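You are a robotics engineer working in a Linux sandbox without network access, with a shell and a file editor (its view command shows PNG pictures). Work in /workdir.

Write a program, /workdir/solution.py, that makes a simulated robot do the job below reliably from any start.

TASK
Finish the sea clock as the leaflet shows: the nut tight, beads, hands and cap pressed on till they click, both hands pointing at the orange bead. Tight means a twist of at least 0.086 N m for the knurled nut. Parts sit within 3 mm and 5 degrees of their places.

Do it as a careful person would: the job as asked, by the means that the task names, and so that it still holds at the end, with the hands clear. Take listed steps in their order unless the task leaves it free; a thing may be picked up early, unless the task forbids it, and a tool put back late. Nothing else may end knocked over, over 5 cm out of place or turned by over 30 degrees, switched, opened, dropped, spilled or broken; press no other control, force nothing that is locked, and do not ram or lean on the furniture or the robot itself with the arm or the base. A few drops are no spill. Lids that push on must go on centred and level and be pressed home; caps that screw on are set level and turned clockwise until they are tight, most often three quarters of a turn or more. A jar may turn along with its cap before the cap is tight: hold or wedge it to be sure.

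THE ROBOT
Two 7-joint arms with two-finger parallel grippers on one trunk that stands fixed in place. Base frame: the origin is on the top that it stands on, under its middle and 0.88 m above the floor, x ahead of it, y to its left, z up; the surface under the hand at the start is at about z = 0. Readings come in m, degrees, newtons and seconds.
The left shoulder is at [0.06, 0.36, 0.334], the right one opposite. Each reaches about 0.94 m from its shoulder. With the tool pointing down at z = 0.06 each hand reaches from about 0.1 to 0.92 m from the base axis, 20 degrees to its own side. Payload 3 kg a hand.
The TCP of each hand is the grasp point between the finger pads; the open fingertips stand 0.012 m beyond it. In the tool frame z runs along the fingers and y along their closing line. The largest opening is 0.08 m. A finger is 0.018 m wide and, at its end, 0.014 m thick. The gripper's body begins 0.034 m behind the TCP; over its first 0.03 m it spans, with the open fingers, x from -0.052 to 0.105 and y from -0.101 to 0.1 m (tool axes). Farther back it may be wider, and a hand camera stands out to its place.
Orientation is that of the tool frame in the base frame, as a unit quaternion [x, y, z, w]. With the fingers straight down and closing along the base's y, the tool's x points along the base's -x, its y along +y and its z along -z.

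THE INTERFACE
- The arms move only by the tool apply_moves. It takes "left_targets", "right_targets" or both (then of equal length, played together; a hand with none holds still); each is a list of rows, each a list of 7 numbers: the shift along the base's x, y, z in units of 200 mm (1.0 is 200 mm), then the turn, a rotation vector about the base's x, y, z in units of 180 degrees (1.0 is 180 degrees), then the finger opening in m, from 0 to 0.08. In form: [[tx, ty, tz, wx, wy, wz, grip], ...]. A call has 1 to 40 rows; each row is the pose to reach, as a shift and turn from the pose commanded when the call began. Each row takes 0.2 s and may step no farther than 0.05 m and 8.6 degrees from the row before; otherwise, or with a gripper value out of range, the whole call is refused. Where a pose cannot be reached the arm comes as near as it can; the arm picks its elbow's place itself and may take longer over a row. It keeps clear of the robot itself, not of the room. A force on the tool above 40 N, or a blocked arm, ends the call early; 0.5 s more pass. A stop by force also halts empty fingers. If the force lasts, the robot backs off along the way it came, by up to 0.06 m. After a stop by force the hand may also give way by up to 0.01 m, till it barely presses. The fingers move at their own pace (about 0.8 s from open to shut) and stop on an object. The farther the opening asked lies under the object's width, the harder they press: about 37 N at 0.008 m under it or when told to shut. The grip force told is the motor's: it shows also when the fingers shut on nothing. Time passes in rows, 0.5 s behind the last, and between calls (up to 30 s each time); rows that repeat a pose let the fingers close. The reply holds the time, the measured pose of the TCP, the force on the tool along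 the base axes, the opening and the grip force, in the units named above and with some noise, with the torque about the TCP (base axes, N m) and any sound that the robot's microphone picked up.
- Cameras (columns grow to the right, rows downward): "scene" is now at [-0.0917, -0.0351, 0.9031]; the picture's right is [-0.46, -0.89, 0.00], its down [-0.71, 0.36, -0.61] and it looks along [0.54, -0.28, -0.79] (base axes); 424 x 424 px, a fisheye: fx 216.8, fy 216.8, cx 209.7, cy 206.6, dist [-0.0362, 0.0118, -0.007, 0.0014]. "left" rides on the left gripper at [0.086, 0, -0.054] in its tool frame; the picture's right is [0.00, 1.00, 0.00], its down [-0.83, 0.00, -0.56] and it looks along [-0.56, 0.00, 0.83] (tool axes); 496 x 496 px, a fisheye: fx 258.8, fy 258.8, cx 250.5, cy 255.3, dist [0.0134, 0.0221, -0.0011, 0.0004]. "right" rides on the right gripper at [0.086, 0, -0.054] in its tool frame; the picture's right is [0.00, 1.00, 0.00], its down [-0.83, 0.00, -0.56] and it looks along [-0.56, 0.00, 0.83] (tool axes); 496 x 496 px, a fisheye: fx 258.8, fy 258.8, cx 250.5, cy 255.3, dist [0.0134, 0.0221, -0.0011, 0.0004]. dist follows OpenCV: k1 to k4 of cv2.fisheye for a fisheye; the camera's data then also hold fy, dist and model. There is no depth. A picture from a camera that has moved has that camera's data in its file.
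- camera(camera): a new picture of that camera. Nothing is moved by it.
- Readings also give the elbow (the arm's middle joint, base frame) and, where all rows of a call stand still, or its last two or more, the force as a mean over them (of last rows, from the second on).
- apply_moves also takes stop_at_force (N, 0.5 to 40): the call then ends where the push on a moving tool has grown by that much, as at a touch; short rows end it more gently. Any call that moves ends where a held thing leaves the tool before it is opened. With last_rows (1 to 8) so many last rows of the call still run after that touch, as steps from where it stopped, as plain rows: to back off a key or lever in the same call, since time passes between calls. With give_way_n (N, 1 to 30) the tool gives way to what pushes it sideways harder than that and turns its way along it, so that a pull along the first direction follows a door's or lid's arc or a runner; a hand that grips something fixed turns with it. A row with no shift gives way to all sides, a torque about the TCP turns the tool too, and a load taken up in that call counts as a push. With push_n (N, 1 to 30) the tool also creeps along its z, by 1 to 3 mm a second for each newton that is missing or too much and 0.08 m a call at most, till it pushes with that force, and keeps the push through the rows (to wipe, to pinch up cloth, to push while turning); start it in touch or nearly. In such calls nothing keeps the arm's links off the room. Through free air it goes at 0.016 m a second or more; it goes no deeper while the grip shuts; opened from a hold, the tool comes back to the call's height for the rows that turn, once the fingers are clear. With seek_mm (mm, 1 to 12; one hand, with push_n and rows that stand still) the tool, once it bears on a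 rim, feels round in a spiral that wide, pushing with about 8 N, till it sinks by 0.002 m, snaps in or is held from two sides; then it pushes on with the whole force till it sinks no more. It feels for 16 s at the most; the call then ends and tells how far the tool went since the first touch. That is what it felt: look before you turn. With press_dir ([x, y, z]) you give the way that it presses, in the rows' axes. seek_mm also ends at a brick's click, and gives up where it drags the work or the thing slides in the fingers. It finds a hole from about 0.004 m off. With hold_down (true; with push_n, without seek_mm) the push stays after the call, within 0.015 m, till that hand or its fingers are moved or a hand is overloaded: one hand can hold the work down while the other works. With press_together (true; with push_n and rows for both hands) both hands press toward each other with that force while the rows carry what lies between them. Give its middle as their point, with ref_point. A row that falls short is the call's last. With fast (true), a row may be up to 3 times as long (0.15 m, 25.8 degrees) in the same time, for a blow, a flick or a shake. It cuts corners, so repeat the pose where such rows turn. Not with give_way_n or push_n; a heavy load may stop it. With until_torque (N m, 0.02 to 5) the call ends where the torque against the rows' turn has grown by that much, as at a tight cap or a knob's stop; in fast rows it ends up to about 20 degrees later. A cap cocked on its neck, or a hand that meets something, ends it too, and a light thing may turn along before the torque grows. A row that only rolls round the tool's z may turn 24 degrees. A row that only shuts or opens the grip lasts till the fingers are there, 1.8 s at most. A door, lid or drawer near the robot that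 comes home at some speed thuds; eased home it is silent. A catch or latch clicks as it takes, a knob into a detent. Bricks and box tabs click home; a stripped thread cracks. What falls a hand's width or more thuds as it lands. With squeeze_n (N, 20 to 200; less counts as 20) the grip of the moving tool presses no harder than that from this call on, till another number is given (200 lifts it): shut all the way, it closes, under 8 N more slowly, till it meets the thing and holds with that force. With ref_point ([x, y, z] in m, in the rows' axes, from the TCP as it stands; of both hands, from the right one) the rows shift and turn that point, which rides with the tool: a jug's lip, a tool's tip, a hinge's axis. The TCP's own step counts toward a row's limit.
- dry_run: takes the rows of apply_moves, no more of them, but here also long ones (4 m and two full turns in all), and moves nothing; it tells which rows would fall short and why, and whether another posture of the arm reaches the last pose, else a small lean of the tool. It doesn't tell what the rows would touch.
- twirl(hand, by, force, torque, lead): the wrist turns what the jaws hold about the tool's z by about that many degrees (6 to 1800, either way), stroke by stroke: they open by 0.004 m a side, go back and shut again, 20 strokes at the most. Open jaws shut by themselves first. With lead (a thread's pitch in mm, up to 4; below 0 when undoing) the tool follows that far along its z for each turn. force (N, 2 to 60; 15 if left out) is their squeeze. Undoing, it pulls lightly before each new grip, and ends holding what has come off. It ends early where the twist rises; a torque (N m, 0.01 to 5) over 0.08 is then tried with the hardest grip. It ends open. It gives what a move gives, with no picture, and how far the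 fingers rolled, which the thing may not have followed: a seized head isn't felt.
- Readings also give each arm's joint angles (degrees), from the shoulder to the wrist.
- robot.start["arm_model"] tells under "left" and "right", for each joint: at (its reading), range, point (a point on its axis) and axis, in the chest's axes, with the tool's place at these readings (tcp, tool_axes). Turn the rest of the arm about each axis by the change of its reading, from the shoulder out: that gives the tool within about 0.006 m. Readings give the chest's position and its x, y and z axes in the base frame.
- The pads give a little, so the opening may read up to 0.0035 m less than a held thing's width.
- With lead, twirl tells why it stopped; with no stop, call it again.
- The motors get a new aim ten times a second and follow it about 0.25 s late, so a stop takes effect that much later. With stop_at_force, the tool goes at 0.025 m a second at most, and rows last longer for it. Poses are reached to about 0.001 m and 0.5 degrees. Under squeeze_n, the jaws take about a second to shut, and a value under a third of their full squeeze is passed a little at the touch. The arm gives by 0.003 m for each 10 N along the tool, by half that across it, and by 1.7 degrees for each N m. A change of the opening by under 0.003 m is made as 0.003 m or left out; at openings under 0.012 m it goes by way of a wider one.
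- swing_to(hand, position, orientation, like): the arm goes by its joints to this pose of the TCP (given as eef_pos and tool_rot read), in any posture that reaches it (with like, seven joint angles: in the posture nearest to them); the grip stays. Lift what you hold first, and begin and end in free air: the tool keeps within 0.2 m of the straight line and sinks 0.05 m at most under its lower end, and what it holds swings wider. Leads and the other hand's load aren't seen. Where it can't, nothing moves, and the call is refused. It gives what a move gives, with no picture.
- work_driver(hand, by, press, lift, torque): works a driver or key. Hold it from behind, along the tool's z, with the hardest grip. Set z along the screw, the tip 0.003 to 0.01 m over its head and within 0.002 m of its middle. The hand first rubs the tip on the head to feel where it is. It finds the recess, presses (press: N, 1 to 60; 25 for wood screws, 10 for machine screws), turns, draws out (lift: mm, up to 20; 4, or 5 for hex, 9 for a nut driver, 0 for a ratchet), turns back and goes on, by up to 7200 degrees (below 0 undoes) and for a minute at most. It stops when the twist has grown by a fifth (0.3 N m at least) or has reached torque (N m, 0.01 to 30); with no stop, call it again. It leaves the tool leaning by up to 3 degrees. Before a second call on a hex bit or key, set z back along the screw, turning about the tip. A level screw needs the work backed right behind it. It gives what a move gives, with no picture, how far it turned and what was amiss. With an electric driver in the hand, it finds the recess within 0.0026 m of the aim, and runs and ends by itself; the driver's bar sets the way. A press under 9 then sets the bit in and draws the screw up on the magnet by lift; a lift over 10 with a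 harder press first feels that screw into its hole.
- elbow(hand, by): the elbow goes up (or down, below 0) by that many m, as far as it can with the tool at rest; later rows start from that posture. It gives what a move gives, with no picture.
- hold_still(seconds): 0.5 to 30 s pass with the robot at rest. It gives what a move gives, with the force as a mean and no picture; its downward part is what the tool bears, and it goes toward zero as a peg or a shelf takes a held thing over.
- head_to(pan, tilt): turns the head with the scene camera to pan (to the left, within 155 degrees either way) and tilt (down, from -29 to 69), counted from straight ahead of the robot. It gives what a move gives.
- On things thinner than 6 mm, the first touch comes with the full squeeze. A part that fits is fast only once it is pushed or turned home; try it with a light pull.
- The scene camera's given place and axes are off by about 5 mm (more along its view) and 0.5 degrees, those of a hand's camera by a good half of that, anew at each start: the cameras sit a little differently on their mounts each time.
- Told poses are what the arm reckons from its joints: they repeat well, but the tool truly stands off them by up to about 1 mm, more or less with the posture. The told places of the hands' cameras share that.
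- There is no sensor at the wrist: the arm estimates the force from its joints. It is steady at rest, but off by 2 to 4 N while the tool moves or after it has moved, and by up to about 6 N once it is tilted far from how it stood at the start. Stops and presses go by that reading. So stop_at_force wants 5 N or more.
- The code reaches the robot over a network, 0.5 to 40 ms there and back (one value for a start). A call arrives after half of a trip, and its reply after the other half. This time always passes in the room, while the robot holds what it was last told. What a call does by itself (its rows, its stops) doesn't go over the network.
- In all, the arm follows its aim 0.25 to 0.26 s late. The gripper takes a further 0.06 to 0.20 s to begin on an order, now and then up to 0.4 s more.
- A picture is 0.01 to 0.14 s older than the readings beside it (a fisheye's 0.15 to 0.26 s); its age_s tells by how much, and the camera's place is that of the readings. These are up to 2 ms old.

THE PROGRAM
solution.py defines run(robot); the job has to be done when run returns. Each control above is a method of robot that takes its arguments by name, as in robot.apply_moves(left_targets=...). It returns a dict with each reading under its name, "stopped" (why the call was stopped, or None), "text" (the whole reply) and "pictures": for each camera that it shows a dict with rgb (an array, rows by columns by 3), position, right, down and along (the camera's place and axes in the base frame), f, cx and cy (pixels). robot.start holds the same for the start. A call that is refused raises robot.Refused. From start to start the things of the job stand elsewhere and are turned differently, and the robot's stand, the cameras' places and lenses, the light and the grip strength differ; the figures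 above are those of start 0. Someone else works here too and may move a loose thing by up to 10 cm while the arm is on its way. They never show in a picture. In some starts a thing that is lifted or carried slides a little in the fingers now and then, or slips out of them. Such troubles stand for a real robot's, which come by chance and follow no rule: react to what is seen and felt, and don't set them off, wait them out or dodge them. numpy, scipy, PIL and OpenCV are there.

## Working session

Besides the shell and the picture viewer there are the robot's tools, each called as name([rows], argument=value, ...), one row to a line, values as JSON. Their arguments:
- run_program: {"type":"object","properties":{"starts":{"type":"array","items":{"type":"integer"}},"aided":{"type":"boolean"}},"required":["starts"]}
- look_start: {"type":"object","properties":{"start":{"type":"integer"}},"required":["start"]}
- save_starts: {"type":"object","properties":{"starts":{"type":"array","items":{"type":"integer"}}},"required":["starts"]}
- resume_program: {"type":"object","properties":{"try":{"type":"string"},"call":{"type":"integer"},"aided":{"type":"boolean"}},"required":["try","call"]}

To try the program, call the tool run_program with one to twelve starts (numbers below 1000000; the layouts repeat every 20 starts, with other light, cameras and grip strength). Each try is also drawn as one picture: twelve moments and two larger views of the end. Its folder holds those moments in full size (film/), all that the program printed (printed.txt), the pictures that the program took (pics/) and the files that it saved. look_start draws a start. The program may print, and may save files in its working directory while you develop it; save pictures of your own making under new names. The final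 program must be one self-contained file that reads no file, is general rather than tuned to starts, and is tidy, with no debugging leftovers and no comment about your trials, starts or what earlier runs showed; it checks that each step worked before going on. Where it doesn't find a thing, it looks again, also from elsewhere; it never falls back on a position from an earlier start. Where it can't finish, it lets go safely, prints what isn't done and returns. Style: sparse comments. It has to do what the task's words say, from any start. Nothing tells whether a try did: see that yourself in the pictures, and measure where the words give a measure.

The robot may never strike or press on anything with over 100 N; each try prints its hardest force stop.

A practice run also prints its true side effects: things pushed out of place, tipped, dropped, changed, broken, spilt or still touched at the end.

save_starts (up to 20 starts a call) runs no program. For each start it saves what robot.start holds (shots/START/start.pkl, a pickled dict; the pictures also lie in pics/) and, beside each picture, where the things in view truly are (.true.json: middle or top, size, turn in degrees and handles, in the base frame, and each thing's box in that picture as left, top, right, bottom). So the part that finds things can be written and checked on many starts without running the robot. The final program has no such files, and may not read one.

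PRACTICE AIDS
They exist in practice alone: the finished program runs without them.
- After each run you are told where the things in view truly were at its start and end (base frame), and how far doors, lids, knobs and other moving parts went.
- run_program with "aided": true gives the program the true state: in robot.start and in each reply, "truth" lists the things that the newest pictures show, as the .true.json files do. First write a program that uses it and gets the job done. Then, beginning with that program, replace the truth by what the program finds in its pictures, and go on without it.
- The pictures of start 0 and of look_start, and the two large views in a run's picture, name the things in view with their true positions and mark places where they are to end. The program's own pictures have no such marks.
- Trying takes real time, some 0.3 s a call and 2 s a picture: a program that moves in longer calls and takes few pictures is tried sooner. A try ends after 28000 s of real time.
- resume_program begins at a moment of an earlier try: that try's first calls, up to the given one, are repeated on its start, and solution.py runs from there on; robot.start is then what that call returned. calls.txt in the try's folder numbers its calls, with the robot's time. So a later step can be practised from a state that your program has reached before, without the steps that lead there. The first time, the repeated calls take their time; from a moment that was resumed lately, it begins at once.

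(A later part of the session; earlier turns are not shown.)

```bash
cd /workdir && wc -l src/*.py && cat src/a_head.py src/b_view.py src/c_chain.py src/d_clock.py
```

```text
   64 src/a_head.py
   96 src/b_view.py
   44 src/c_chain.py
  118 src/d_clock.py
  110 src/e_room.py
  158 src/f_parts.py
  154 src/g_scene.py
  183 src/m_arm.py
  149 src/n_plan.py
  181 src/p_eyes.py
  271 src/r_job.py
 1528 total
"""Finishes the sea clock: washer, nut, four hour beads, both hands and the cap."""
import time
from collections import namedtuple
from functools import cache
from itertools import combinations, pairwise, permutations, product

import cv2
import numpy as np
from scipy import ndimage
from scipy.optimize import least_squares
from scipy.spatial.transform import Rotation

UP = np.array([0.0, 0.0, 1.0])
DOWN = np.diag([-1.0, 1.0, -1.0])
Pose = namedtuple('Pose', 'p yaw pitch', defaults=(0.0, 0.0))


class Failed(Exception):
    """A step cannot be finished."""


class Setback(Exception):
    """An attempt went wrong and may be repeated."""


def turn(axis, degrees):
    return cv2.Rodrigues(np.asarray(axis, float) * np.radians(degrees))[0]


def rotvec(R):
    return Rotation.from_matrix(R).as_rotvec(degrees=True)


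def attitude(yaw, pitch=0.0):
    """Fingers down; at yaw 0 the camera is on the robot's side, and pitch raises it."""
    return turn(UP, yaw) @ turn([0, 1, 0], pitch) @ DOWN


def unit(v):
    return v / np.linalg.norm(v, axis=-1, keepdims=True)


def ramp(x, start, end):
    return np.clip((x - start) / (end - start), 0, 1)


def heading(degrees):
    return np.array([np.cos(np.radians(degrees)), np.sin(np.radians(degrees)), 0.0])


def bearing(v):
    return float(np.degrees(np.arctan2(v[1], v[0])))


def wrap(degrees, period=360.0):
    return (degrees + period / 2) % period - period / 2


def at_height(p, z):
    return np.array([p[0], p[1], z])


def flat_distance(a, b):
    return float(np.hypot(a[0] - b[0], a[1] - b[1]))


def blur(image, sigma):
    return cv2.GaussianBlur(np.float32(image), (0, 0), sigma)


def tones(rgb):
    """Red over green, green over blue and brightness, as logarithms."""
    logs = np.log(rgb + 8)
    return np.stack([logs[..., 0] - logs[..., 1], logs[..., 1] - logs[..., 2], logs[..., 1]], -1)


class View:
    """A fisheye picture and its camera's pose, corrected by what is known of the mount."""

    def __init__(self, picture, mount, hidden=()):
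        self.rgb = np.asarray(picture['rgb'], np.float32)
        U, _, Vt = np.linalg.svd(np.column_stack([picture['right'], picture['down'], picture['along']]))
        self.told_R, self.told_eye = U @ Vt, np.array(picture['position'], float)
        self.f = np.array([picture['f'], picture['fy']])
        self.centre = np.array([picture['cx'], picture['cy']])
        self.dist, self.colours = np.array(picture['dist']), {}
        self.correct(mount)
        rows, columns = np.indices(self.rgb.shape[:2])
        free = np.uint8((np.hypot(columns - self.centre[0], rows - self.centre[1]) < 280) & (rows < self.centre[1] + 140))
        for points in hidden:
            cv2.fillConvexPoly(free, cv2.convexHull(np.int32(self.project(points))), 0)
        self.free = cv2.erode(free, np.ones((17, 17)), borderValue=0)
        tone, self.wood = tones(self.rgb[:320:4, ::4]).reshape(-1, 3), np.array([0.18, 0.34, 4.7])
        for _ in range(2):
            wooden = (np.abs(tone - self.wood) < [0.12, 0.14, 0.9]).all(1)
            self.wood = np.median(tone[wooden], axis=0) if wooden.sum() > 200 else self.wood

    def correct(self, mount):
        """The mount holds the camera's shift and turn on the hand, and the error in the arm's height."""
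        self.eye = self.told_eye + self.told_R @ mount[:3] + mount[6] * UP
        self.R = self.told_R @ cv2.Rodrigues(np.array(mount[3:6]))[0]

    def bend(self, t):
        k, s = self.dist, t * t
        return t * (1 + s * (k[0] + s * (k[1] + s * (k[2] + s * k[3]))))

    def project(self, points):
        q = (np.asarray(points) - self.eye) @ self.R
        r = np.hypot(q[..., 0], q[..., 1]) + 1e-12
        return q[..., :2] * (self.bend(np.arctan2(r, q[..., 2])) / r)[..., None] * self.f + self.centre

    def ray(self, pixels):
        m = (np.asarray(pixels, float) - self.centre) / self.f
        d = np.linalg.norm(m, axis=-1) + 1e-12
        t = d.copy()
        for _ in range(12):
            t += d - self.bend(t)
        return np.concatenate([m * (np.sin(t) / d)[..., None], np.cos(t)[..., None]], -1) @ self.R.T

    def on_plane(self, pixels, z):
        d = self.ray(pixels)
        return self.eye + d * ((z - self.eye[2]) / d[..., 2])[..., None]

    def shows(self, points):
        """Whether the points lie in the picture, clear of the hand."""
        column, row = np.moveaxis(np.clip(self.project(points), 0, len(self.free) - 1).astype(int), -1, 0)
        return self.free[row, column] > 0

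    def sample(self, points, image=None):
        px = self.project(points).astype(np.float32)
        px = px.reshape(-1, px.shape[-2], 2)
        out = cv2.remap(self.rgb if image is None else image, px, None, cv2.INTER_LINEAR)
        return out.reshape(np.shape(points)[:-1] + out.shape[2:])

    def alike(self, colour):
        """From 0 to 1, how much each pixel is of that colour; the board's wood tells the light's cast."""
        if colour not in self.colours:
            rgb = blur(self.rgb, 0.6)
            tone = tones(rgb) - self.wood
            tint = tone[..., 0] + 0.14 + 1j * (tone[..., 1] + 0.3)
            strength, hue = np.abs(tint), np.angle(tint, deg=True)
            if colour == 'pale':
                image = ramp(strength, 0.27, 0.08) * ramp(tone[..., 2], -0.8, -0.3)
            elif colour == 'black':
                value = np.log(rgb.max(-1) + 8)
                image = ramp(strength, 0.4, 0.18) * ramp(ndimage.grey_closing(value, 51) - value, 0.25, 0.8)
            elif colour == 'red':
                image = ramp(tint.real - 0.8 * tint.imag, 0.1, 0.55) * ramp(hue, 36, 26)
            elif colour == 'orange':
                image = ramp(tint.real - 0.42 * tint.imag, 0.04, 0.19) * ramp(hue, 18, 32) * ramp(strength, 0.15, 0.4)
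            else:
                image = ramp(strength, 0.45, 0.85) * ramp(hue, 58, 68) * ramp(hue, 110, 95)
            self.colours[colour] = np.float32(image)
        return self.colours[colour]


def grid(centre, half_x, half_y, step):
    """Points of a level patch; rows run along x and columns along y."""
    x, y = (np.arange(-round(h / step), round(h / step) + 1) * step for h in (half_x, half_y))
    return np.stack(np.broadcast_arrays(centre[0] + x[:, None], centre[1] + y[None, :], centre[2]), -1)


class Chain:
    """Kinematics of one arm, from the robot's own arm model."""

    def __init__(self, start, hand):
        model, chest = start['arm_model'][hand], np.array(start['chest position'])
        self.at = np.array(model['at'])
        self.low, self.high = np.array(model['range']).T
        self.points = np.array(model['point']) + chest
        self.axes = np.array([a / np.linalg.norm(a) for a in np.array(model['axis'])])
        self.tcp = np.array(model['tcp']) + chest
        self.tool = np.array(model['tool_axes']).T
        self.shoulder = self.points[0]
        self.sense = np.sign(self.axes[0][2])

    def forward(self, q):
        R, t, points, axes = np.eye(3), np.zeros(3), [], []
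        for p, a, d in zip(self.points, self.axes, q - self.at):
            points.append(R @ p + t)
            axes.append(R @ a)
            Q = turn(a, d)
            t, R = t + R @ (p - Q @ p), R @ Q
        return R @ self.tcp + t, R @ self.tool, np.array(points), np.array(axes)

    def inverse(self, p, yaw, pitch=0.0):
        """Joint angles with the elbow up, or None."""
        R = attitude(yaw, pitch)
        out = p - 0.21 * R[:, 2] - self.shoulder
        swing, far = bearing(out), np.hypot(out[0], out[1])
        middle = (self.low[6] + self.high[6]) / 2
        roll = middle + wrap(self.sense * (swing - yaw) - middle)
        q = np.array([self.sense * swing, 150 * far - 58, 0, 195 - 130 * far, 0, 45, roll])
        rest, keep = q.copy(), np.diag([0.004, 0, 0.02, 0, 0.006, 0, 0])
        for step in range(40):
            tcp, tool, points, axes = self.forward(q)
            miss = np.r_[p - tcp, 0.3 * cv2.Rodrigues(R @ tool.T)[0].ravel()]
            if step > 8 and np.abs(miss).max() < 2e-4:
                return q
            J = np.vstack([np.cross(axes, tcp - points).T, 0.3 * axes.T])
            pull = keep @ keep * (step < 8)
            dq = np.linalg.solve(J.T @ J + pull + 1e-4 * np.eye(7), J.T @ miss - pull @ np.radians(q - rest))
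            q = np.clip(q + np.clip(np.degrees(dq), -20, 20), self.low + 1.5, self.high - 1.5)
        return None


FACE_Z, FACE_RADIUS, DOT_RADIUS, PIN_RADIUS = 0.0353, 0.081, 0.0645, 0.066
DOT_HOURS = (1, 2, 4, 5, 7, 8, 10, 11)
MOUNT_SPREAD = np.array([0.002] * 3 + [0.003] * 3 + [0.0004])


class Clock:
    """The middle of the face and the bearing of twelve o'clock."""

    def __init__(self, centre, noon):
        self.centre, self.noon = np.array(centre, float), noon

    def at(self, hour, radius):
        return self.centre + radius * heading(self.noon - 30 * hour)


def coolness(rgb):
    return (rgb[..., 1] + rgb[..., 2] - 2 * rgb[..., 0]) / (rgb.sum(-1) + 30)


def rough_noon(views, centre):
    """The painted sea deepens from sand to navy toward twelve o'clock."""
    near = grid([0, 0, 0], 0.07, 0.07, 0.002).reshape(-1, 3)
    near = near[np.linalg.norm(near, axis=1) < 0.07]
    slopes = []
    for view in views:
        seen = near[view.shows(centre + near)]
        rgb = view.sample(centre + seen)
        hue = (rgb[:, 2] - rgb[:, 1]) / (np.ptp(rgb, axis=1) + 10)
        slopes.append(np.linalg.lstsq(seen + UP, hue, rcond=None)[0])
    return bearing(np.median(slopes, axis=0))


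def spot_clock(view):
    """The rough place of the clock, by its sea and its strip of sand."""
    step = 0.003
    points = grid([0.27, view.eye[1], FACE_Z], 0.24, 0.6, step)
    sea = np.clip((coolness(view.sample(points)) - 0.05) / 0.25, 0, 1).astype(np.float32)
    near = grid([0, 0, 0], 0.096, 0.096, step)
    r = np.linalg.norm(near, axis=-1)
    best, centre = 0.5, None
    for noon in range(0, 360, 10):
        water = (r < FACE_RADIUS - 0.003) & (near @ heading(noon) > -0.043)
        dry = ~water & (r < 0.096)
        score = cv2.matchTemplate(sea, (water / water.sum() - dry / dry.sum()).astype(np.float32), cv2.TM_CCORR)
        i, j = np.unravel_index(score.argmax(), score.shape)
        if score[i, j] > best and view.shows(points[i + len(near) // 2, j + len(near) // 2]):
            best, centre = score[i, j], points[i + len(near) // 2, j + len(near) // 2]
    return None if centre is None else Clock(centre, rough_noon([view], centre))


def find_dots(view, clock, reach, twist):
    """(hour, pixel) of each painted dot that shows, searched round a guess of the clock's place."""
    step = 0.0004
    points = grid(clock.centre, 0.075 + reach, 0.075 + reach, step)
    red = np.sqrt(view.sample(points)[..., 0] + 10)
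    core, fine = cv2.GaussianBlur(red, (0, 0), 2.0), cv2.GaussianBlur(red, (0, 0), 1.2)
    ring = np.zeros((21, 21), np.uint8)
    cv2.circle(ring, (10, 10), 9, 1)
    rise = np.clip(core - cv2.dilate(core, ring), 0, 1.5)
    wide, n, mid = cv2.GaussianBlur(rise, (0, 0), 2.0), round(reach / step), len(points) // 2
    best = (-1.0, None)
    for noon in clock.noon + np.arange(-twist, twist + 0.1, 0.5):
        cells = np.array([mid + np.round(DOT_RADIUS / step * heading(noon - 30 * h)[:2]) for h in DOT_HOURS], int)
        score = sum(wide[i - n:i + n + 1, j - n:j + n + 1] for i, j in cells)
        if score.max() > best[0]:
            best = (score.max(), cells + np.unravel_index(score.argmax(), score.shape) - n)
    dots = []
    offsets = np.stack(np.mgrid[-11:12, -11:12], -1)
    distance = np.linalg.norm(offsets, axis=-1)
    for hour, (i, j) in zip(DOT_HOURS, best[1]):
        local = rise[i - 6:i + 7, j - 6:j + 7]
        if local.max() < 0.3 or not view.shows(points[i, j]):
            continue
        i, j = np.array([i, j]) + np.unravel_index(local.argmax(), local.shape) - 6
        patch = fine[i - 11:i + 12, j - 11:j + 12] ** 2
        floor = np.median(patch[distance > 8.5])
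        weight = np.clip((patch - floor) / (patch[11, 11] - floor) - 0.35, 0, 0.4) * (distance < 8.5)
        shift = (weight[..., None] * offsets).sum((0, 1)) / weight.sum()
        dots.append((hour, view.project(points[i, j] + np.r_[shift * step, 0])))
    return dots


def fit_clock(sightings, clock, mount=()):
    """Fits the clock, and the camera's mount if one is given, to (view, dots) pairs; also gives the misses in pixels."""
    def unpack(x):
        return Clock([x[0], x[1], FACE_Z], np.degrees(x[2]))

    def misses(x):
        out = []
        for view, dots in sightings:
            if len(mount):
                view.correct(x[3:])
            places = np.array([unpack(x).at(hour, DOT_RADIUS) for hour, _ in dots])
            out.append((view.project(places) - [pixel for _, pixel in dots]).ravel() / 0.3)
        return np.concatenate(out + [x[3:] / MOUNT_SPREAD[:len(mount)]])

    x = np.r_[clock.centre[:2], np.radians(clock.noon), mount]
    for loss in ('soft_l1', 'cauchy'):
        x = least_squares(misses, x, loss=loss, f_scale=1.5, x_scale=0.001).x
    pixels = misses(x)[:2 * sum(len(dots) for _, dots in sightings)].reshape(-1, 2)
    return unpack(x), x[3:], 0.3 * np.linalg.norm(pixels, axis=1)


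def fit_mount(views, centre, mount):
    """The clock and the camera's mount from views all round, or None if too little of the clock shows."""
    if len(views) < 3:
        return None
    clock = Clock(centre, rough_noon(views, centre))
    for reach, twist in ((0.012, 12), (0.006, 4), (0.002, 1.5)):
        sightings = [(view, find_dots(view, clock, reach, twist)) for view in views]
        sightings = [(view, dots) for view, dots in sightings if len(dots) > 1]
        if len(sightings) < 3:
            return None
        clock, mount, misses = fit_clock(sightings, clock, mount)
    log('CALIB', np.round(clock.centre * 1000, 2), round(clock.noon, 2), np.round(mount[:3] * 1000, 2), np.round(np.degrees(mount[3:6]), 2), np.round(mount[6] * 1000, 2), len(views), len(misses), np.round(np.median(misses), 2))
    return (clock, mount) if (misses < 0.8).sum() >= max(16, 0.7 * len(misses)) else None
```

```bash
cd /workdir && cat src/e_room.py src/g_scene.py src/m_arm.py
```

```text
BOARD_Z, BOARD_HALF = 0.009, np.array([0.1, 0.29])
BASES = np.array([[0.06, 0.36, 0.0], [0.06, -0.36, 0.0]])

# Room left to the things round the board, in its axes.
# Boxes: x from, x to, y from, y to, height, rise along x. Posts: x, y, radius, height.
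BENCH_BOXES = np.array([
    [0.105, 1.0, -0.30, 0.19, 0.01, 1.45],
    [-0.13, 1.0, 0.37, 1.0, 0.028, 0.0],
    [0.02, 1.0, 0.41, 1.0, 0.4, 0.0],
    [0.035, 1.0, -1.0, -0.295, 0.105, 0.0],
    [-0.005, 1.0, -1.0, -0.35, 0.05, 0.0],
    [0.21, 1.0, -1.0, 1.0, 1.0, 0.0],
    [-0.28, 1.0, 0.59, 1.0, 1.0, 0.0],
])
BENCH_POSTS = (
    (0.168, 0.24, 0.06, 0.025), (0.168, 0.24, 0.055, 0.05), (0.168, 0.24, 0.051, 0.071), (0.168, 0.24, 0.035, 0.1),
    (0.114, 0.405, 0.025, 0.055),
)


def warmth(rgb):
    return (rgb[..., 0] - rgb[..., 2]) / (rgb[..., 0] + rgb[..., 2] + 20)


class Board:
    def __init__(self, centre, yaw):
        self.centre, self.yaw, self.axes = at_height(centre, 0), yaw, turn(UP, yaw)

    def local(self, points):
        return (points - self.centre) @ self.axes

    def at(self, x, y, z=BOARD_Z):
        return self.centre + self.axes @ [x, y, z]

    def inset(self, points):
        """How far inside the board's edge the points lie."""
        return (BOARD_HALF - np.abs(self.local(points)[..., :2])).min(-1)


def fit_board(views, guesses, gap):
    """Fits the board's outline to the edge between wood and cloth, from the best of the guesses."""
    warm = [blur(warmth(view.rgb), 0.8) for view in views]
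    along = np.linspace(-0.96, 0.96, 60)
    rim = np.concatenate([np.c_[np.full(60, s), along, np.zeros(60)] for s in (-1, 1)]
                         + [np.c_[along[::2], np.full(30, s), np.zeros(30)] for s in (-1, 1)])
    outward = np.trunc(rim)
    rim = rim * np.r_[BOARD_HALF, 0] + BOARD_Z * UP

    def contrast(board, gap):
        points = board.centre + np.array([rim - gap * outward, rim + gap * outward]) @ board.axes.T
        steps = np.array([np.subtract(*view.sample(points, image)) for view, image in zip(views, warm)])
        return np.clip(steps, 0, 0.25)[seen].mean()

    seen = np.array([view.shows(guesses[len(guesses) // 2].at(0, 0, 0) + rim) for view in views])
    board = max(guesses, key=lambda board: contrast(board, gap))
    while gap > 0.0009:
        steps = np.stack(np.mgrid[-2:3, -2:3, -1:2], -1).reshape(-1, 3) * [gap / 3, gap / 3, gap * 100]
        board = max((Board(board.centre + step, board.yaw + step[2]) for step in steps), key=lambda b: contrast(b, gap))
        gap /= 2
    return board if contrast(board, 0.005) > 0.06 else None


def block(x, y, z, step):
    """Points that fill a box."""
    spans = [np.linspace(a, b, int(np.ceil(abs(b - a) / step)) + 1) for a, b in (x, y, z)]
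    return np.stack(np.meshgrid(*spans), -1).reshape(-1, 3)


FINGER = np.concatenate([
    block((-0.009, 0.009), (0, 0.014), (0.012, -0.004), 0.005),
    block((-0.012, 0.012), (0.012, 0.027), (-0.018, -0.032), 0.012),
])
BODY = np.concatenate([
    block((-0.019, 0.019), (-0.103, 0.103), (-0.034, -0.034), 0.011),
    block((-0.029, 0.029), (-0.103, 0.103), (-0.1, -0.06), 0.03),
    block((-0.053, -0.03), (-0.017, 0.017), (-0.081, -0.044), 0.012),
    block((-0.04, 0.04), (-0.088, -0.05), (-0.15, -0.112), 0.04),
    [[x, y, z] for y in (-0.013, 0, 0.013)
     for x, z in ((0.091, -0.049), (0.108, -0.072), (0.074, -0.061), (0.091, -0.084), (0.06, -0.075), (0.04, -0.082))],
    [r * heading(a) + [0, 0, z] for a in range(0, 360, 30) for r, z in ((0.047, -0.11), (0.062, -0.18), (0.062, -0.26))],
])


def fingers(opening):
    one = FINGER + [0, opening / 2, 0]
    return np.concatenate([one, one * [1, -1, 1]])


class Room:
    """What a hand has to keep clear of; posts are upright cylinders (x, y, radius, top)."""

    def __init__(self, board, posts):
        self.board = board
        self.posts = np.array(posts + [[*board.at(x, y)[:2], radius, top] for x, y, radius, top in BENCH_POSTS])
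        slab = [[-BOARD_HALF[0], BOARD_HALF[0], -BOARD_HALF[1], BOARD_HALF[1], BOARD_Z, 0], [-9, 9, -9, 9, 0, 0]]
        self.boxes = np.concatenate([BENCH_BOXES, slab])

    def distances(self, points):
        x, y, z = self.board.local(points).T[:, :, None]
        x0, x1, y0, y1, top, rise = self.boxes.T
        aside = np.maximum(np.maximum(x0 - x, x - x1), np.maximum(y0 - y, y - y1))
        boxes = np.maximum(aside, (z - top - rise * (x - x0)) / np.hypot(1, rise))
        aside = np.linalg.norm(points[:, None, :2] - self.posts[:, :2], axis=-1) - self.posts[:, 2]
        return np.minimum(boxes.min(1), np.maximum(aside, z - self.posts[:, 3]).min(1))

    def gaps(self, p, R, opening):
        """The least distances of the fingers and of the rest of the hand from anything."""
        return [self.distances(p + points @ R.T).min() for points in (fingers(opening), BODY)]


class Seat(namedtuple('Seat', 'kind hour rise')):
    """Where a part belongs: on the pin at an hour or else on the spindle, that far over the face."""

    def foot(self, clock):
        return clock.centre if self.hour is None else clock.at(self.hour, PIN_RADIUS)

    def centre(self, clock):
        return self.foot(clock) + (self.rise + self.kind.height / 2) * UP

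    @property
    def top(self):
        return SPINDLE_TOP if self.hour is None else PIN_TOP

    def __str__(self):
        return self.kind.name + ('' if self.hour is None else f" at {self.hour} o'clock")


SEATS = (Seat(WASHER, None, 0.0), Seat(NUT, None, 0.003), Seat(ORANGE, 12, 0.0), Seat(WHITE, 3, 0.0),
         Seat(WHITE, 6, 0.0), Seat(WHITE, 9, 0.0), Seat(SHORT, None, 0.012), Seat(LONG, None, 0.0222),
         Seat(CAP, None, 0.032))
PEG_Z, PIN_TOP, SPINDLE_TOP = 0.017, 0.007, 0.038
FAINT, CLEAR = 0.3, 0.48


def peaks(image, floor):
    """The cells of the local maxima, the highest first."""
    cells = np.argwhere((image == ndimage.maximum_filter(image, 15)) & (image > floor))
    return sorted(map(tuple, cells), key=lambda cell: -image[cell])


class Scene:
    """What is known of the board, the clock and the parts."""

    def __init__(self, board, clock):
        self.board, self.clock, self.to_do = board, clock, list(SEATS)
        self.parts, self.mirages, self.peg = [], [], None

    def ground(self, points):
        on_face = np.linalg.norm((points - self.clock.centre)[..., :2], axis=-1) < FACE_RADIUS
        return np.where(on_face, FACE_Z, BOARD_Z * (self.board.inset(points) > 0))

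    def grounds(self, kind, p):
        """The heights on which a part near p may lie."""
        near = self.ground(p + np.array([0.005 * heading(a) for a in range(0, 360, 45)]))
        if kind is WASHER and (self.peg is None or flat_distance(p, self.peg) < 0.006):
            near = np.r_[near, PEG_Z]
        return np.unique(near)

    def fixtures(self):
        clock, face = self.clock, self.clock.centre[2]
        posts = [[*base[:2], radius, top] for base in BASES for radius, top in ((0.102, 0.175), (0.092, 0.42))]
        posts += [[0, 0, 0.05, 1], [0, 0, 0.075, 0.03]]
        posts += [[*clock.centre[:2], FACE_RADIUS + 0.002, face], [*clock.at(12, 0.089)[:2], 0.009, 0.022]]
        posts += [[*clock.centre[:2], 0.012, face + 0.012], [*clock.centre[:2], 0.008, face + 0.045]]
        posts += [[*clock.at(hour, PIN_RADIUS)[:2], 0.008, face + 0.013] for hour in (3, 6, 9, 12)]
        for seat in SEATS:
            if seat.kind.blade and seat not in self.to_do:
                posts += Part(seat.kind, 1, seat.centre(clock), UP, heading(clock.noon)).posts()[1:]
        return posts

    def room(self, but=None):
        """All that is in a hand's way, but for the small things at one place."""
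        posts = self.fixtures() + [post for part in self.parts if part.score > CLEAR for post in part.posts()]
        posts += [] if self.peg is None else [[*self.peg[:2], 0.006, PEG_Z + 0.006]]
        return Room(self.board, [p for p in posts if but is None or p[2] > 0.02 or flat_distance(p, but) > 0.004])

    def pass_over(self, part):
        """Puts a part last among its kind, or forgets it if it is doubtful."""
        if part.score > CLEAR:
            part.score = CLEAR + 0.001
        else:
            self.parts.remove(part)
            self.mirages.append(part.centre)

    def measure(self, colour, views, guess, reach, rough=False):
        """The loose part of that colour that best explains the views."""
        found = []
        for kind in dict.fromkeys(seat.kind for seat in self.to_do if seat.kind.colour == colour):
            if kind.blade and rough:
                guess = fit_part(kind, views, guess, [self.ground(guess)], 0.6 * kind.blade, ANY_WAY[:1])[1]
            grounds = self.grounds(kind, guess)
            level = list(grounds) == [BOARD_Z]
            axes = ANY_WAY[:1] if kind.blade else ANY_WAY[:STEADY] if level or rough else ANY_WAY
            score, centre, axis = fit_part(kind, views, guess, grounds, reach, axes)
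            blade = None
            if kind.blade:
                slopes = [0] if level or len(views) == 1 else range(-10, 51, 10)
                fit, blade = fit_blade(kind, views, centre - BLADE_DROP * UP, slopes)
                score, axis = (score + min(fit, 1)) / 2, unit(UP - blade * blade[2])
            found.append(Part(kind, score, centre, -axis if axis[2] < 0 and not kind.domed else axis, blade))
        return max(found, key=lambda part: part.score)

    def standing_out(self, views, points):
        """How far the views disagree about the cloth at each point, as they do where something stands on it."""
        near, layers, maps = np.ones((3, 3)), [], [np.full(points.shape[:2], np.inf)]
        for view in views:
            sight = (view.eye - points) / (view.eye - points)[..., 2:]
            seen = view.shows(points) & (np.linalg.norm(sight, axis=-1) < 1.55)
            for z in (0.001, BOARD_Z, FACE_Z):
                seen &= self.ground(points + z * sight) < z
            seen = ndimage.binary_erosion(seen, iterations=3)
            light = blur(np.log(view.sample(points).mean(-1) + 8), 0.9)
            light -= blur(light * seen, 5) / (blur(seen, 5) + 1e-6)
            layers.append((light, cv2.erode(light, near), cv2.dilate(light, near), seen, view.eye))
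        for (a, a_low, a_high, a_seen, a_eye), (b, b_low, b_high, b_seen, b_eye) in combinations(layers, 2):
            both = a_seen & b_seen
            if np.linalg.norm(a_eye - b_eye) > 0.05 and both.any():
                apart = np.clip(np.max([a - b_high, b_low - a, b - a_high, a_low - b], axis=0), 0, 0.1)
                cover = blur(both, 4)
                maps.append(np.where(cover > 0.6, 20 * blur(apart * both, 4) / (cover + 1e-6), np.inf))
        maps = np.sort(maps, axis=0)
        quartile = np.maximum(np.isfinite(maps).sum(0, keepdims=True) - 1, 0) // 4
        return np.nan_to_num(np.take_along_axis(maps, quartile, 0)[0], posinf=0)

    def scan(self, views):
        """Lists what may be loose parts, the likeliest first."""
        self.board = fit_board(views, [self.board], 0.004) or self.board
        cloth = self.board.centre + grid([-0.05, 0, 0], 0.2, 0.4, 0.001) @ self.board.axes.T
        points = cloth + (self.ground(cloth) + 0.008)[..., None] * UP
        weights = np.array([view.shows(points) * unit(view.eye - points)[..., 2] ** 8 for view in views], np.float32)
        shares = weights / (weights.sum(0) + 1e-9)
        colours = dict.fromkeys(seat.kind.colour for seat in self.to_do)
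        fixed = Room(self.board, self.fixtures())

        def spots(image, floor):
            return [cell for cell in peaks(image, floor) if fixed.distances(points[cell][None])[0] > 0.003]

        def against_board(view):
            return self.board.inset(view.eye + (points - view.eye) * (view.eye[2] - BOARD_Z) / (view.eye - points)[..., 2:]) > 0.001

        found = []
        for colour in colours:
            image = sum(share * view.sample(points, view.alike(colour)) * (colour != 'pale' or against_board(view))
                        for view, share in zip(views, shares))
            for i, j in spots(blur(image, 4) - blur(image, 12), 0.15)[:8]:
                nearest = [views[k] for k in np.argsort(-weights[:, i, j])[:3] if weights[k, i, j] > 0]
                if nearest:
                    found.append(self.measure(colour, nearest, points[i, j], 0.004, rough=True))
        found = [part for part in found if part.score > FAINT and fixed.distances(part.centre[None])[0] > 0.001]
        if 'pale' in colours:
            odd = self.standing_out(views, cloth)
            odd = odd - ndimage.grey_opening(odd, 25) / 2
            cells = [cell for cell in spots(odd, 0.25) if all(flat_distance(points[cell], p) > 0.008 for p in self.mirages)]
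            found += [Part(WHITE, FAINT * odd[cell] / 2, points[cell]) for cell in cells[:8]]
        self.parts = []
        for part in sorted(found, key=lambda part: -part.score - 0.2 * (part.blade is not None)):
            rivals = [other for other in self.parts if other.score > CLEAR or other.kind.colour == part.kind.colour]
            if all(flat_distance(part.centre, post) > post[2] + 0.005 for other in rivals for post in other.posts()):
                wanted = sum(seat.kind.colour == part.kind.colour for seat in self.to_do)
                if sum(other.kind.colour == part.kind.colour for other in self.parts) >= wanted:
                    part.score = min(part.score, CLEAR - 0.001)
                self.parts.append(part)


TRAVEL_Z = 0.115
GIVE = 0.0003  # m for each newton along the tool
EYE = np.array([0.086, 0.0, -0.054])


class Arm:
    """One arm with its gripper and camera."""

    def __init__(self, robot, hand):
        self.robot, self.hand, self.chain = robot, hand, Chain(robot.start, hand)
        self.mount, self.calibrated, self.holding, self.heard = np.zeros(7), False, False, ''
        self.read(robot.start)
        self.aim, self.aim_R, self.grip = self.pos, self.R, min(self.width, 0.08)
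        self.trail, self.rest = [], Pose(at_height(self.chain.shoulder + [0.24, 0, 0], 0.62))

    @property
    def pose(self):
        return Pose(self.aim, bearing(self.aim_R[:, 1]) - 90, np.degrees(np.arcsin(self.aim_R[2, 0])))

    def read(self, reply):
        self.pos, self.q, self.force, self.torque = (
            np.array(reply[f'{self.hand}_{key}']) for key in ('eef_pos', 'joint angles', 'force', 'ft_torque'))
        self.R = Rotation.from_quat(reply[f'{self.hand}_tool_rot']).as_matrix()
        self.width = reply[f'{self.hand}_grip_width']
        self.heard += ''.join(line for line in reply['text'].splitlines() if line.startswith('heard'))

    def arrive(self, reply, p, R):
        self.read(reply)
        self.aim, self.aim_R = (self.pos, self.R) if reply['stopped'] else (p, R)
        if self.holding and (self.width < 0.008 or 'left the tool' in (reply['stopped'] or '')):
            self.holding = False
            raise Setback('it slipped out of the fingers')
        return reply['stopped']

    def swing(self, p, R, q):
        """Goes by the joints to a pose near the angles q; where that is declined, by rows along the same path."""
        try:
            reply = self.robot.swing_to(hand=self.hand, position=p.tolist(), like=q.tolist(),
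                                        orientation=Rotation.from_matrix(R).as_quat().tolist())
        except self.robot.Refused:
            path = [self.chain.forward(x)[:2] for x in np.linspace(self.q, q, 33)[1:-1]] + [(p, R)]
            rows = [[*(a - self.aim) / 0.2, *rotvec(A @ self.aim_R.T) / 180, self.grip] for a, A in path]
            if not self.can_follow(rows):
                return False
            reply = self.robot.apply_moves(**{f'{self.hand}_targets': rows})
        return not self.arrive(reply, p, R)

    def rows(self, p, roll=0.0, step=0.02, rate=20.0):
        n = int(max(1, np.ceil(np.linalg.norm(p - self.aim) / step), np.ceil(abs(roll) / rate)))
        whole = np.r_[(p - self.aim) / 0.2, 0, 0, roll / 180]
        return [(whole * k / n).tolist() + [self.grip] for k in range(1, n + 1)]

    def move(self, p, roll=0.0, step=0.02, rate=20.0, hold=0, **options):
        """Goes straight to p, rolling about the upright; tells why it stopped, if it did."""
        rows = self.rows(p, roll, step, rate)
        reply = self.robot.apply_moves(**{f'{self.hand}_targets': rows + rows[-1:] * hold}, **options)
        stopped = self.arrive(reply, p, turn(UP, roll) @ self.aim_R)
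        if 'push_n' in options:
            self.aim = self.pos - GIVE * options['push_n'] * UP
        return stopped

    def seek(self):
        self.move(self.aim, hold=2, push_n=8, seek_mm=3, press_dir=[0, 0, -1])

    def press(self, force, lowest):
        """Presses down step by step until it clicks or the force or the lowest height is reached; gives the height."""
        for _ in range(16):
            if 'snap' in self.heard or self.force[2] > force or self.pos[2] < lowest:
                break
            self.move(self.aim - 0.001 * UP)
        reached = self.pos[2]
        self.lift(reached + 0.0005 + max(self.force[2], 0) / 15000)
        return reached

    def twirl(self, by, torque):
        self.holding = False
        reply = self.robot.twirl(hand=self.hand, by=by, torque=torque, force=15, lead=1.0)
        self.read(reply)
        self.aim, self.aim_R, self.grip = self.pos, self.R, self.width
        return reply

    def lift(self, z, **options):
        return self.move(at_height(self.aim, z), **options)

    def can_follow(self, rows):
        return 'every row is in reach' in self.robot.dry_run(**{f'{self.hand}_targets': rows})['text']

    def open(self, width):
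        changed, self.grip, self.holding = width != self.grip, width, False
        if changed:
            self.move(self.aim)

    def shut(self, squeeze):
        self.grip = 0.0
        self.move(self.aim, squeeze_n=squeeze)
        self.holding = self.width > 0.008
        return self.holding

    def look(self):
        time.sleep(0.3)
        picture = self.robot.camera(camera=self.hand)['pictures'][self.hand]
        hidden = self.pos + fingers(self.width) @ self.R.T
        return View(picture, self.mount, [hidden] if self.holding else np.split(hidden, 2))

    def link_gap(self, q, room):
        _, _, points, axes = self.chain.forward(q)
        elbow, wrist = (points[k] + np.outer([-0.06, 0, 0.06], axes[k]) for k in (3, 5))
        return room.distances(np.vstack([elbow, wrist, (elbow + wrist)[1] / 2])).min() - 0.055

    def gap(self, q, room):
        return min(*room.gaps(*self.chain.forward(q)[:2], self.width), self.link_gap(q, room))

    def route(self, pose, room):
        """Joint angles that lead to the pose clear of the room, by two stops at most, or None."""
        stops = [self.q, self.chain.inverse(*pose)]
        if stops[1] is None:
            return None

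        @cache
        def clear(i, j):
            a, b = stops[i], stops[j]
            least, n = min(0.012, self.gap(a, room) - 0.002, self.gap(b, room) - 0.002), 2 + int(np.abs(b - a).max() / 6)
            return all(self.gap(q, room) > floor for q, floor in zip(np.linspace(a, b, n), np.linspace(least, max(least, 0), n)))

        def length(path):
            return sum(np.linalg.norm((stops[i] - stops[j]) * [2, 2, 2, 2, 1, 1, 0.5]) + 20 for i, j in pairwise((0, *path, 1)))

        if clear(0, 1):
            return stops[1:]
        places = [room.board.at(0.02, y, z) for y in (-0.2, 0, 0.2) for z in (0.16, 0.33)]
        ways = [Pose(p, yaw) for p in places for yaw in (self.pose.yaw, pose.yaw, 0)]
        ways += [way._replace(p=way.p + 0.05 * UP) for way in (pose, self.pose)]
        stops += [q for q in self.trail + [self.chain.inverse(*way) for way in ways] if q is not None and self.gap(q, room) > 0.012]
        for path in sorted((path for n in (1, 2) for path in permutations(range(2, len(stops)), n)), key=length):
            if clear(path[-1], 1) and clear(0, path[0]) and clear(path[0], path[-1]):
                return [stops[k] for k in (*path, 1)]
        return None

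    def travel(self, pose, room):
        """Rises clear of the work and swings to the pose; tells whether it got there."""
        if self.aim[2] < TRAVEL_Z - 0.001:
            self.lift(TRAVEL_Z, step=0.012)
        stops = self.route(pose, room)
        for goal in stops or []:
            self.trail = self.trail[-2:] + [self.q]
            legs = max(np.linalg.norm(self.chain.forward(goal)[0] - self.pos) / 0.3, np.abs(goal - self.q).max() / 130)
            for q in np.linspace(self.q, goal, 2 + int(legs))[1:]:
                last = np.allclose(q, stops[-1])
                if not self.swing(*((pose.p, attitude(*pose[1:])) if last else self.chain.forward(q)[:2]), q):
                    return False
        return bool(stops)

    def can_be(self, pose, room, opening, finger_gap, body_gap):
        """Whether the hand fits at the pose and can come down to it from the height of travel."""
        if any(np.array(room.gaps(pose.p, attitude(*pose[1:]), opening)) < [finger_gap, body_gap]):
            return False
        postures = (self.chain.inverse(at_height(pose.p, z), *pose[1:]) for z in {pose.p[2], max(pose.p[2], TRAVEL_Z)})
        return all(q is not None and self.link_gap(q, room) > body_gap - 0.004 for q in postures)

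    def look_from(self, poses, room):
        """A picture from the first of the poses that can be reached, or None."""
        for pose in poses:
            if self.can_be(pose, room, self.width, 0.014, 0.014) and self.travel(pose, room):
                return self.look()
        return None

    def lookouts(self, p, board, aside):
        """Poses that show p, those with the camera straight above p + aside first."""
        now, choices = self.pose.yaw, []
        inward = at_height(board.at(0, np.clip(board.local(p)[1], -0.18, 0.18)) - p - aside, 0)
        inward /= np.linalg.norm(inward) + 0.01
        for pull, yaw, pitch in product((0.0, 0.02, 0.04, 0.07, 0.1), range(0, 360, 15), (0, 20)):
            R = attitude(yaw, pitch)
            tcp = at_height(p + aside + pull * inward - R @ EYE, TRAVEL_Z)
            x, y, z = (p - tcp) @ R - EYE
            if -0.85 < x / z < 0.15 and abs(y / z) < 0.8:
                choices.append((pull + abs(wrap(yaw - now)) / 2e4 + pitch / 4e3, Pose(tcp, yaw, pitch)))
        return [pose for _, pose in sorted(choices, key=lambda choice: choice[0])]

    def look_at(self, p, room, aside=(0.0, 0.0, 0.0)):
        return self.look_from(self.lookouts(p, room.board, aside), room)
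```

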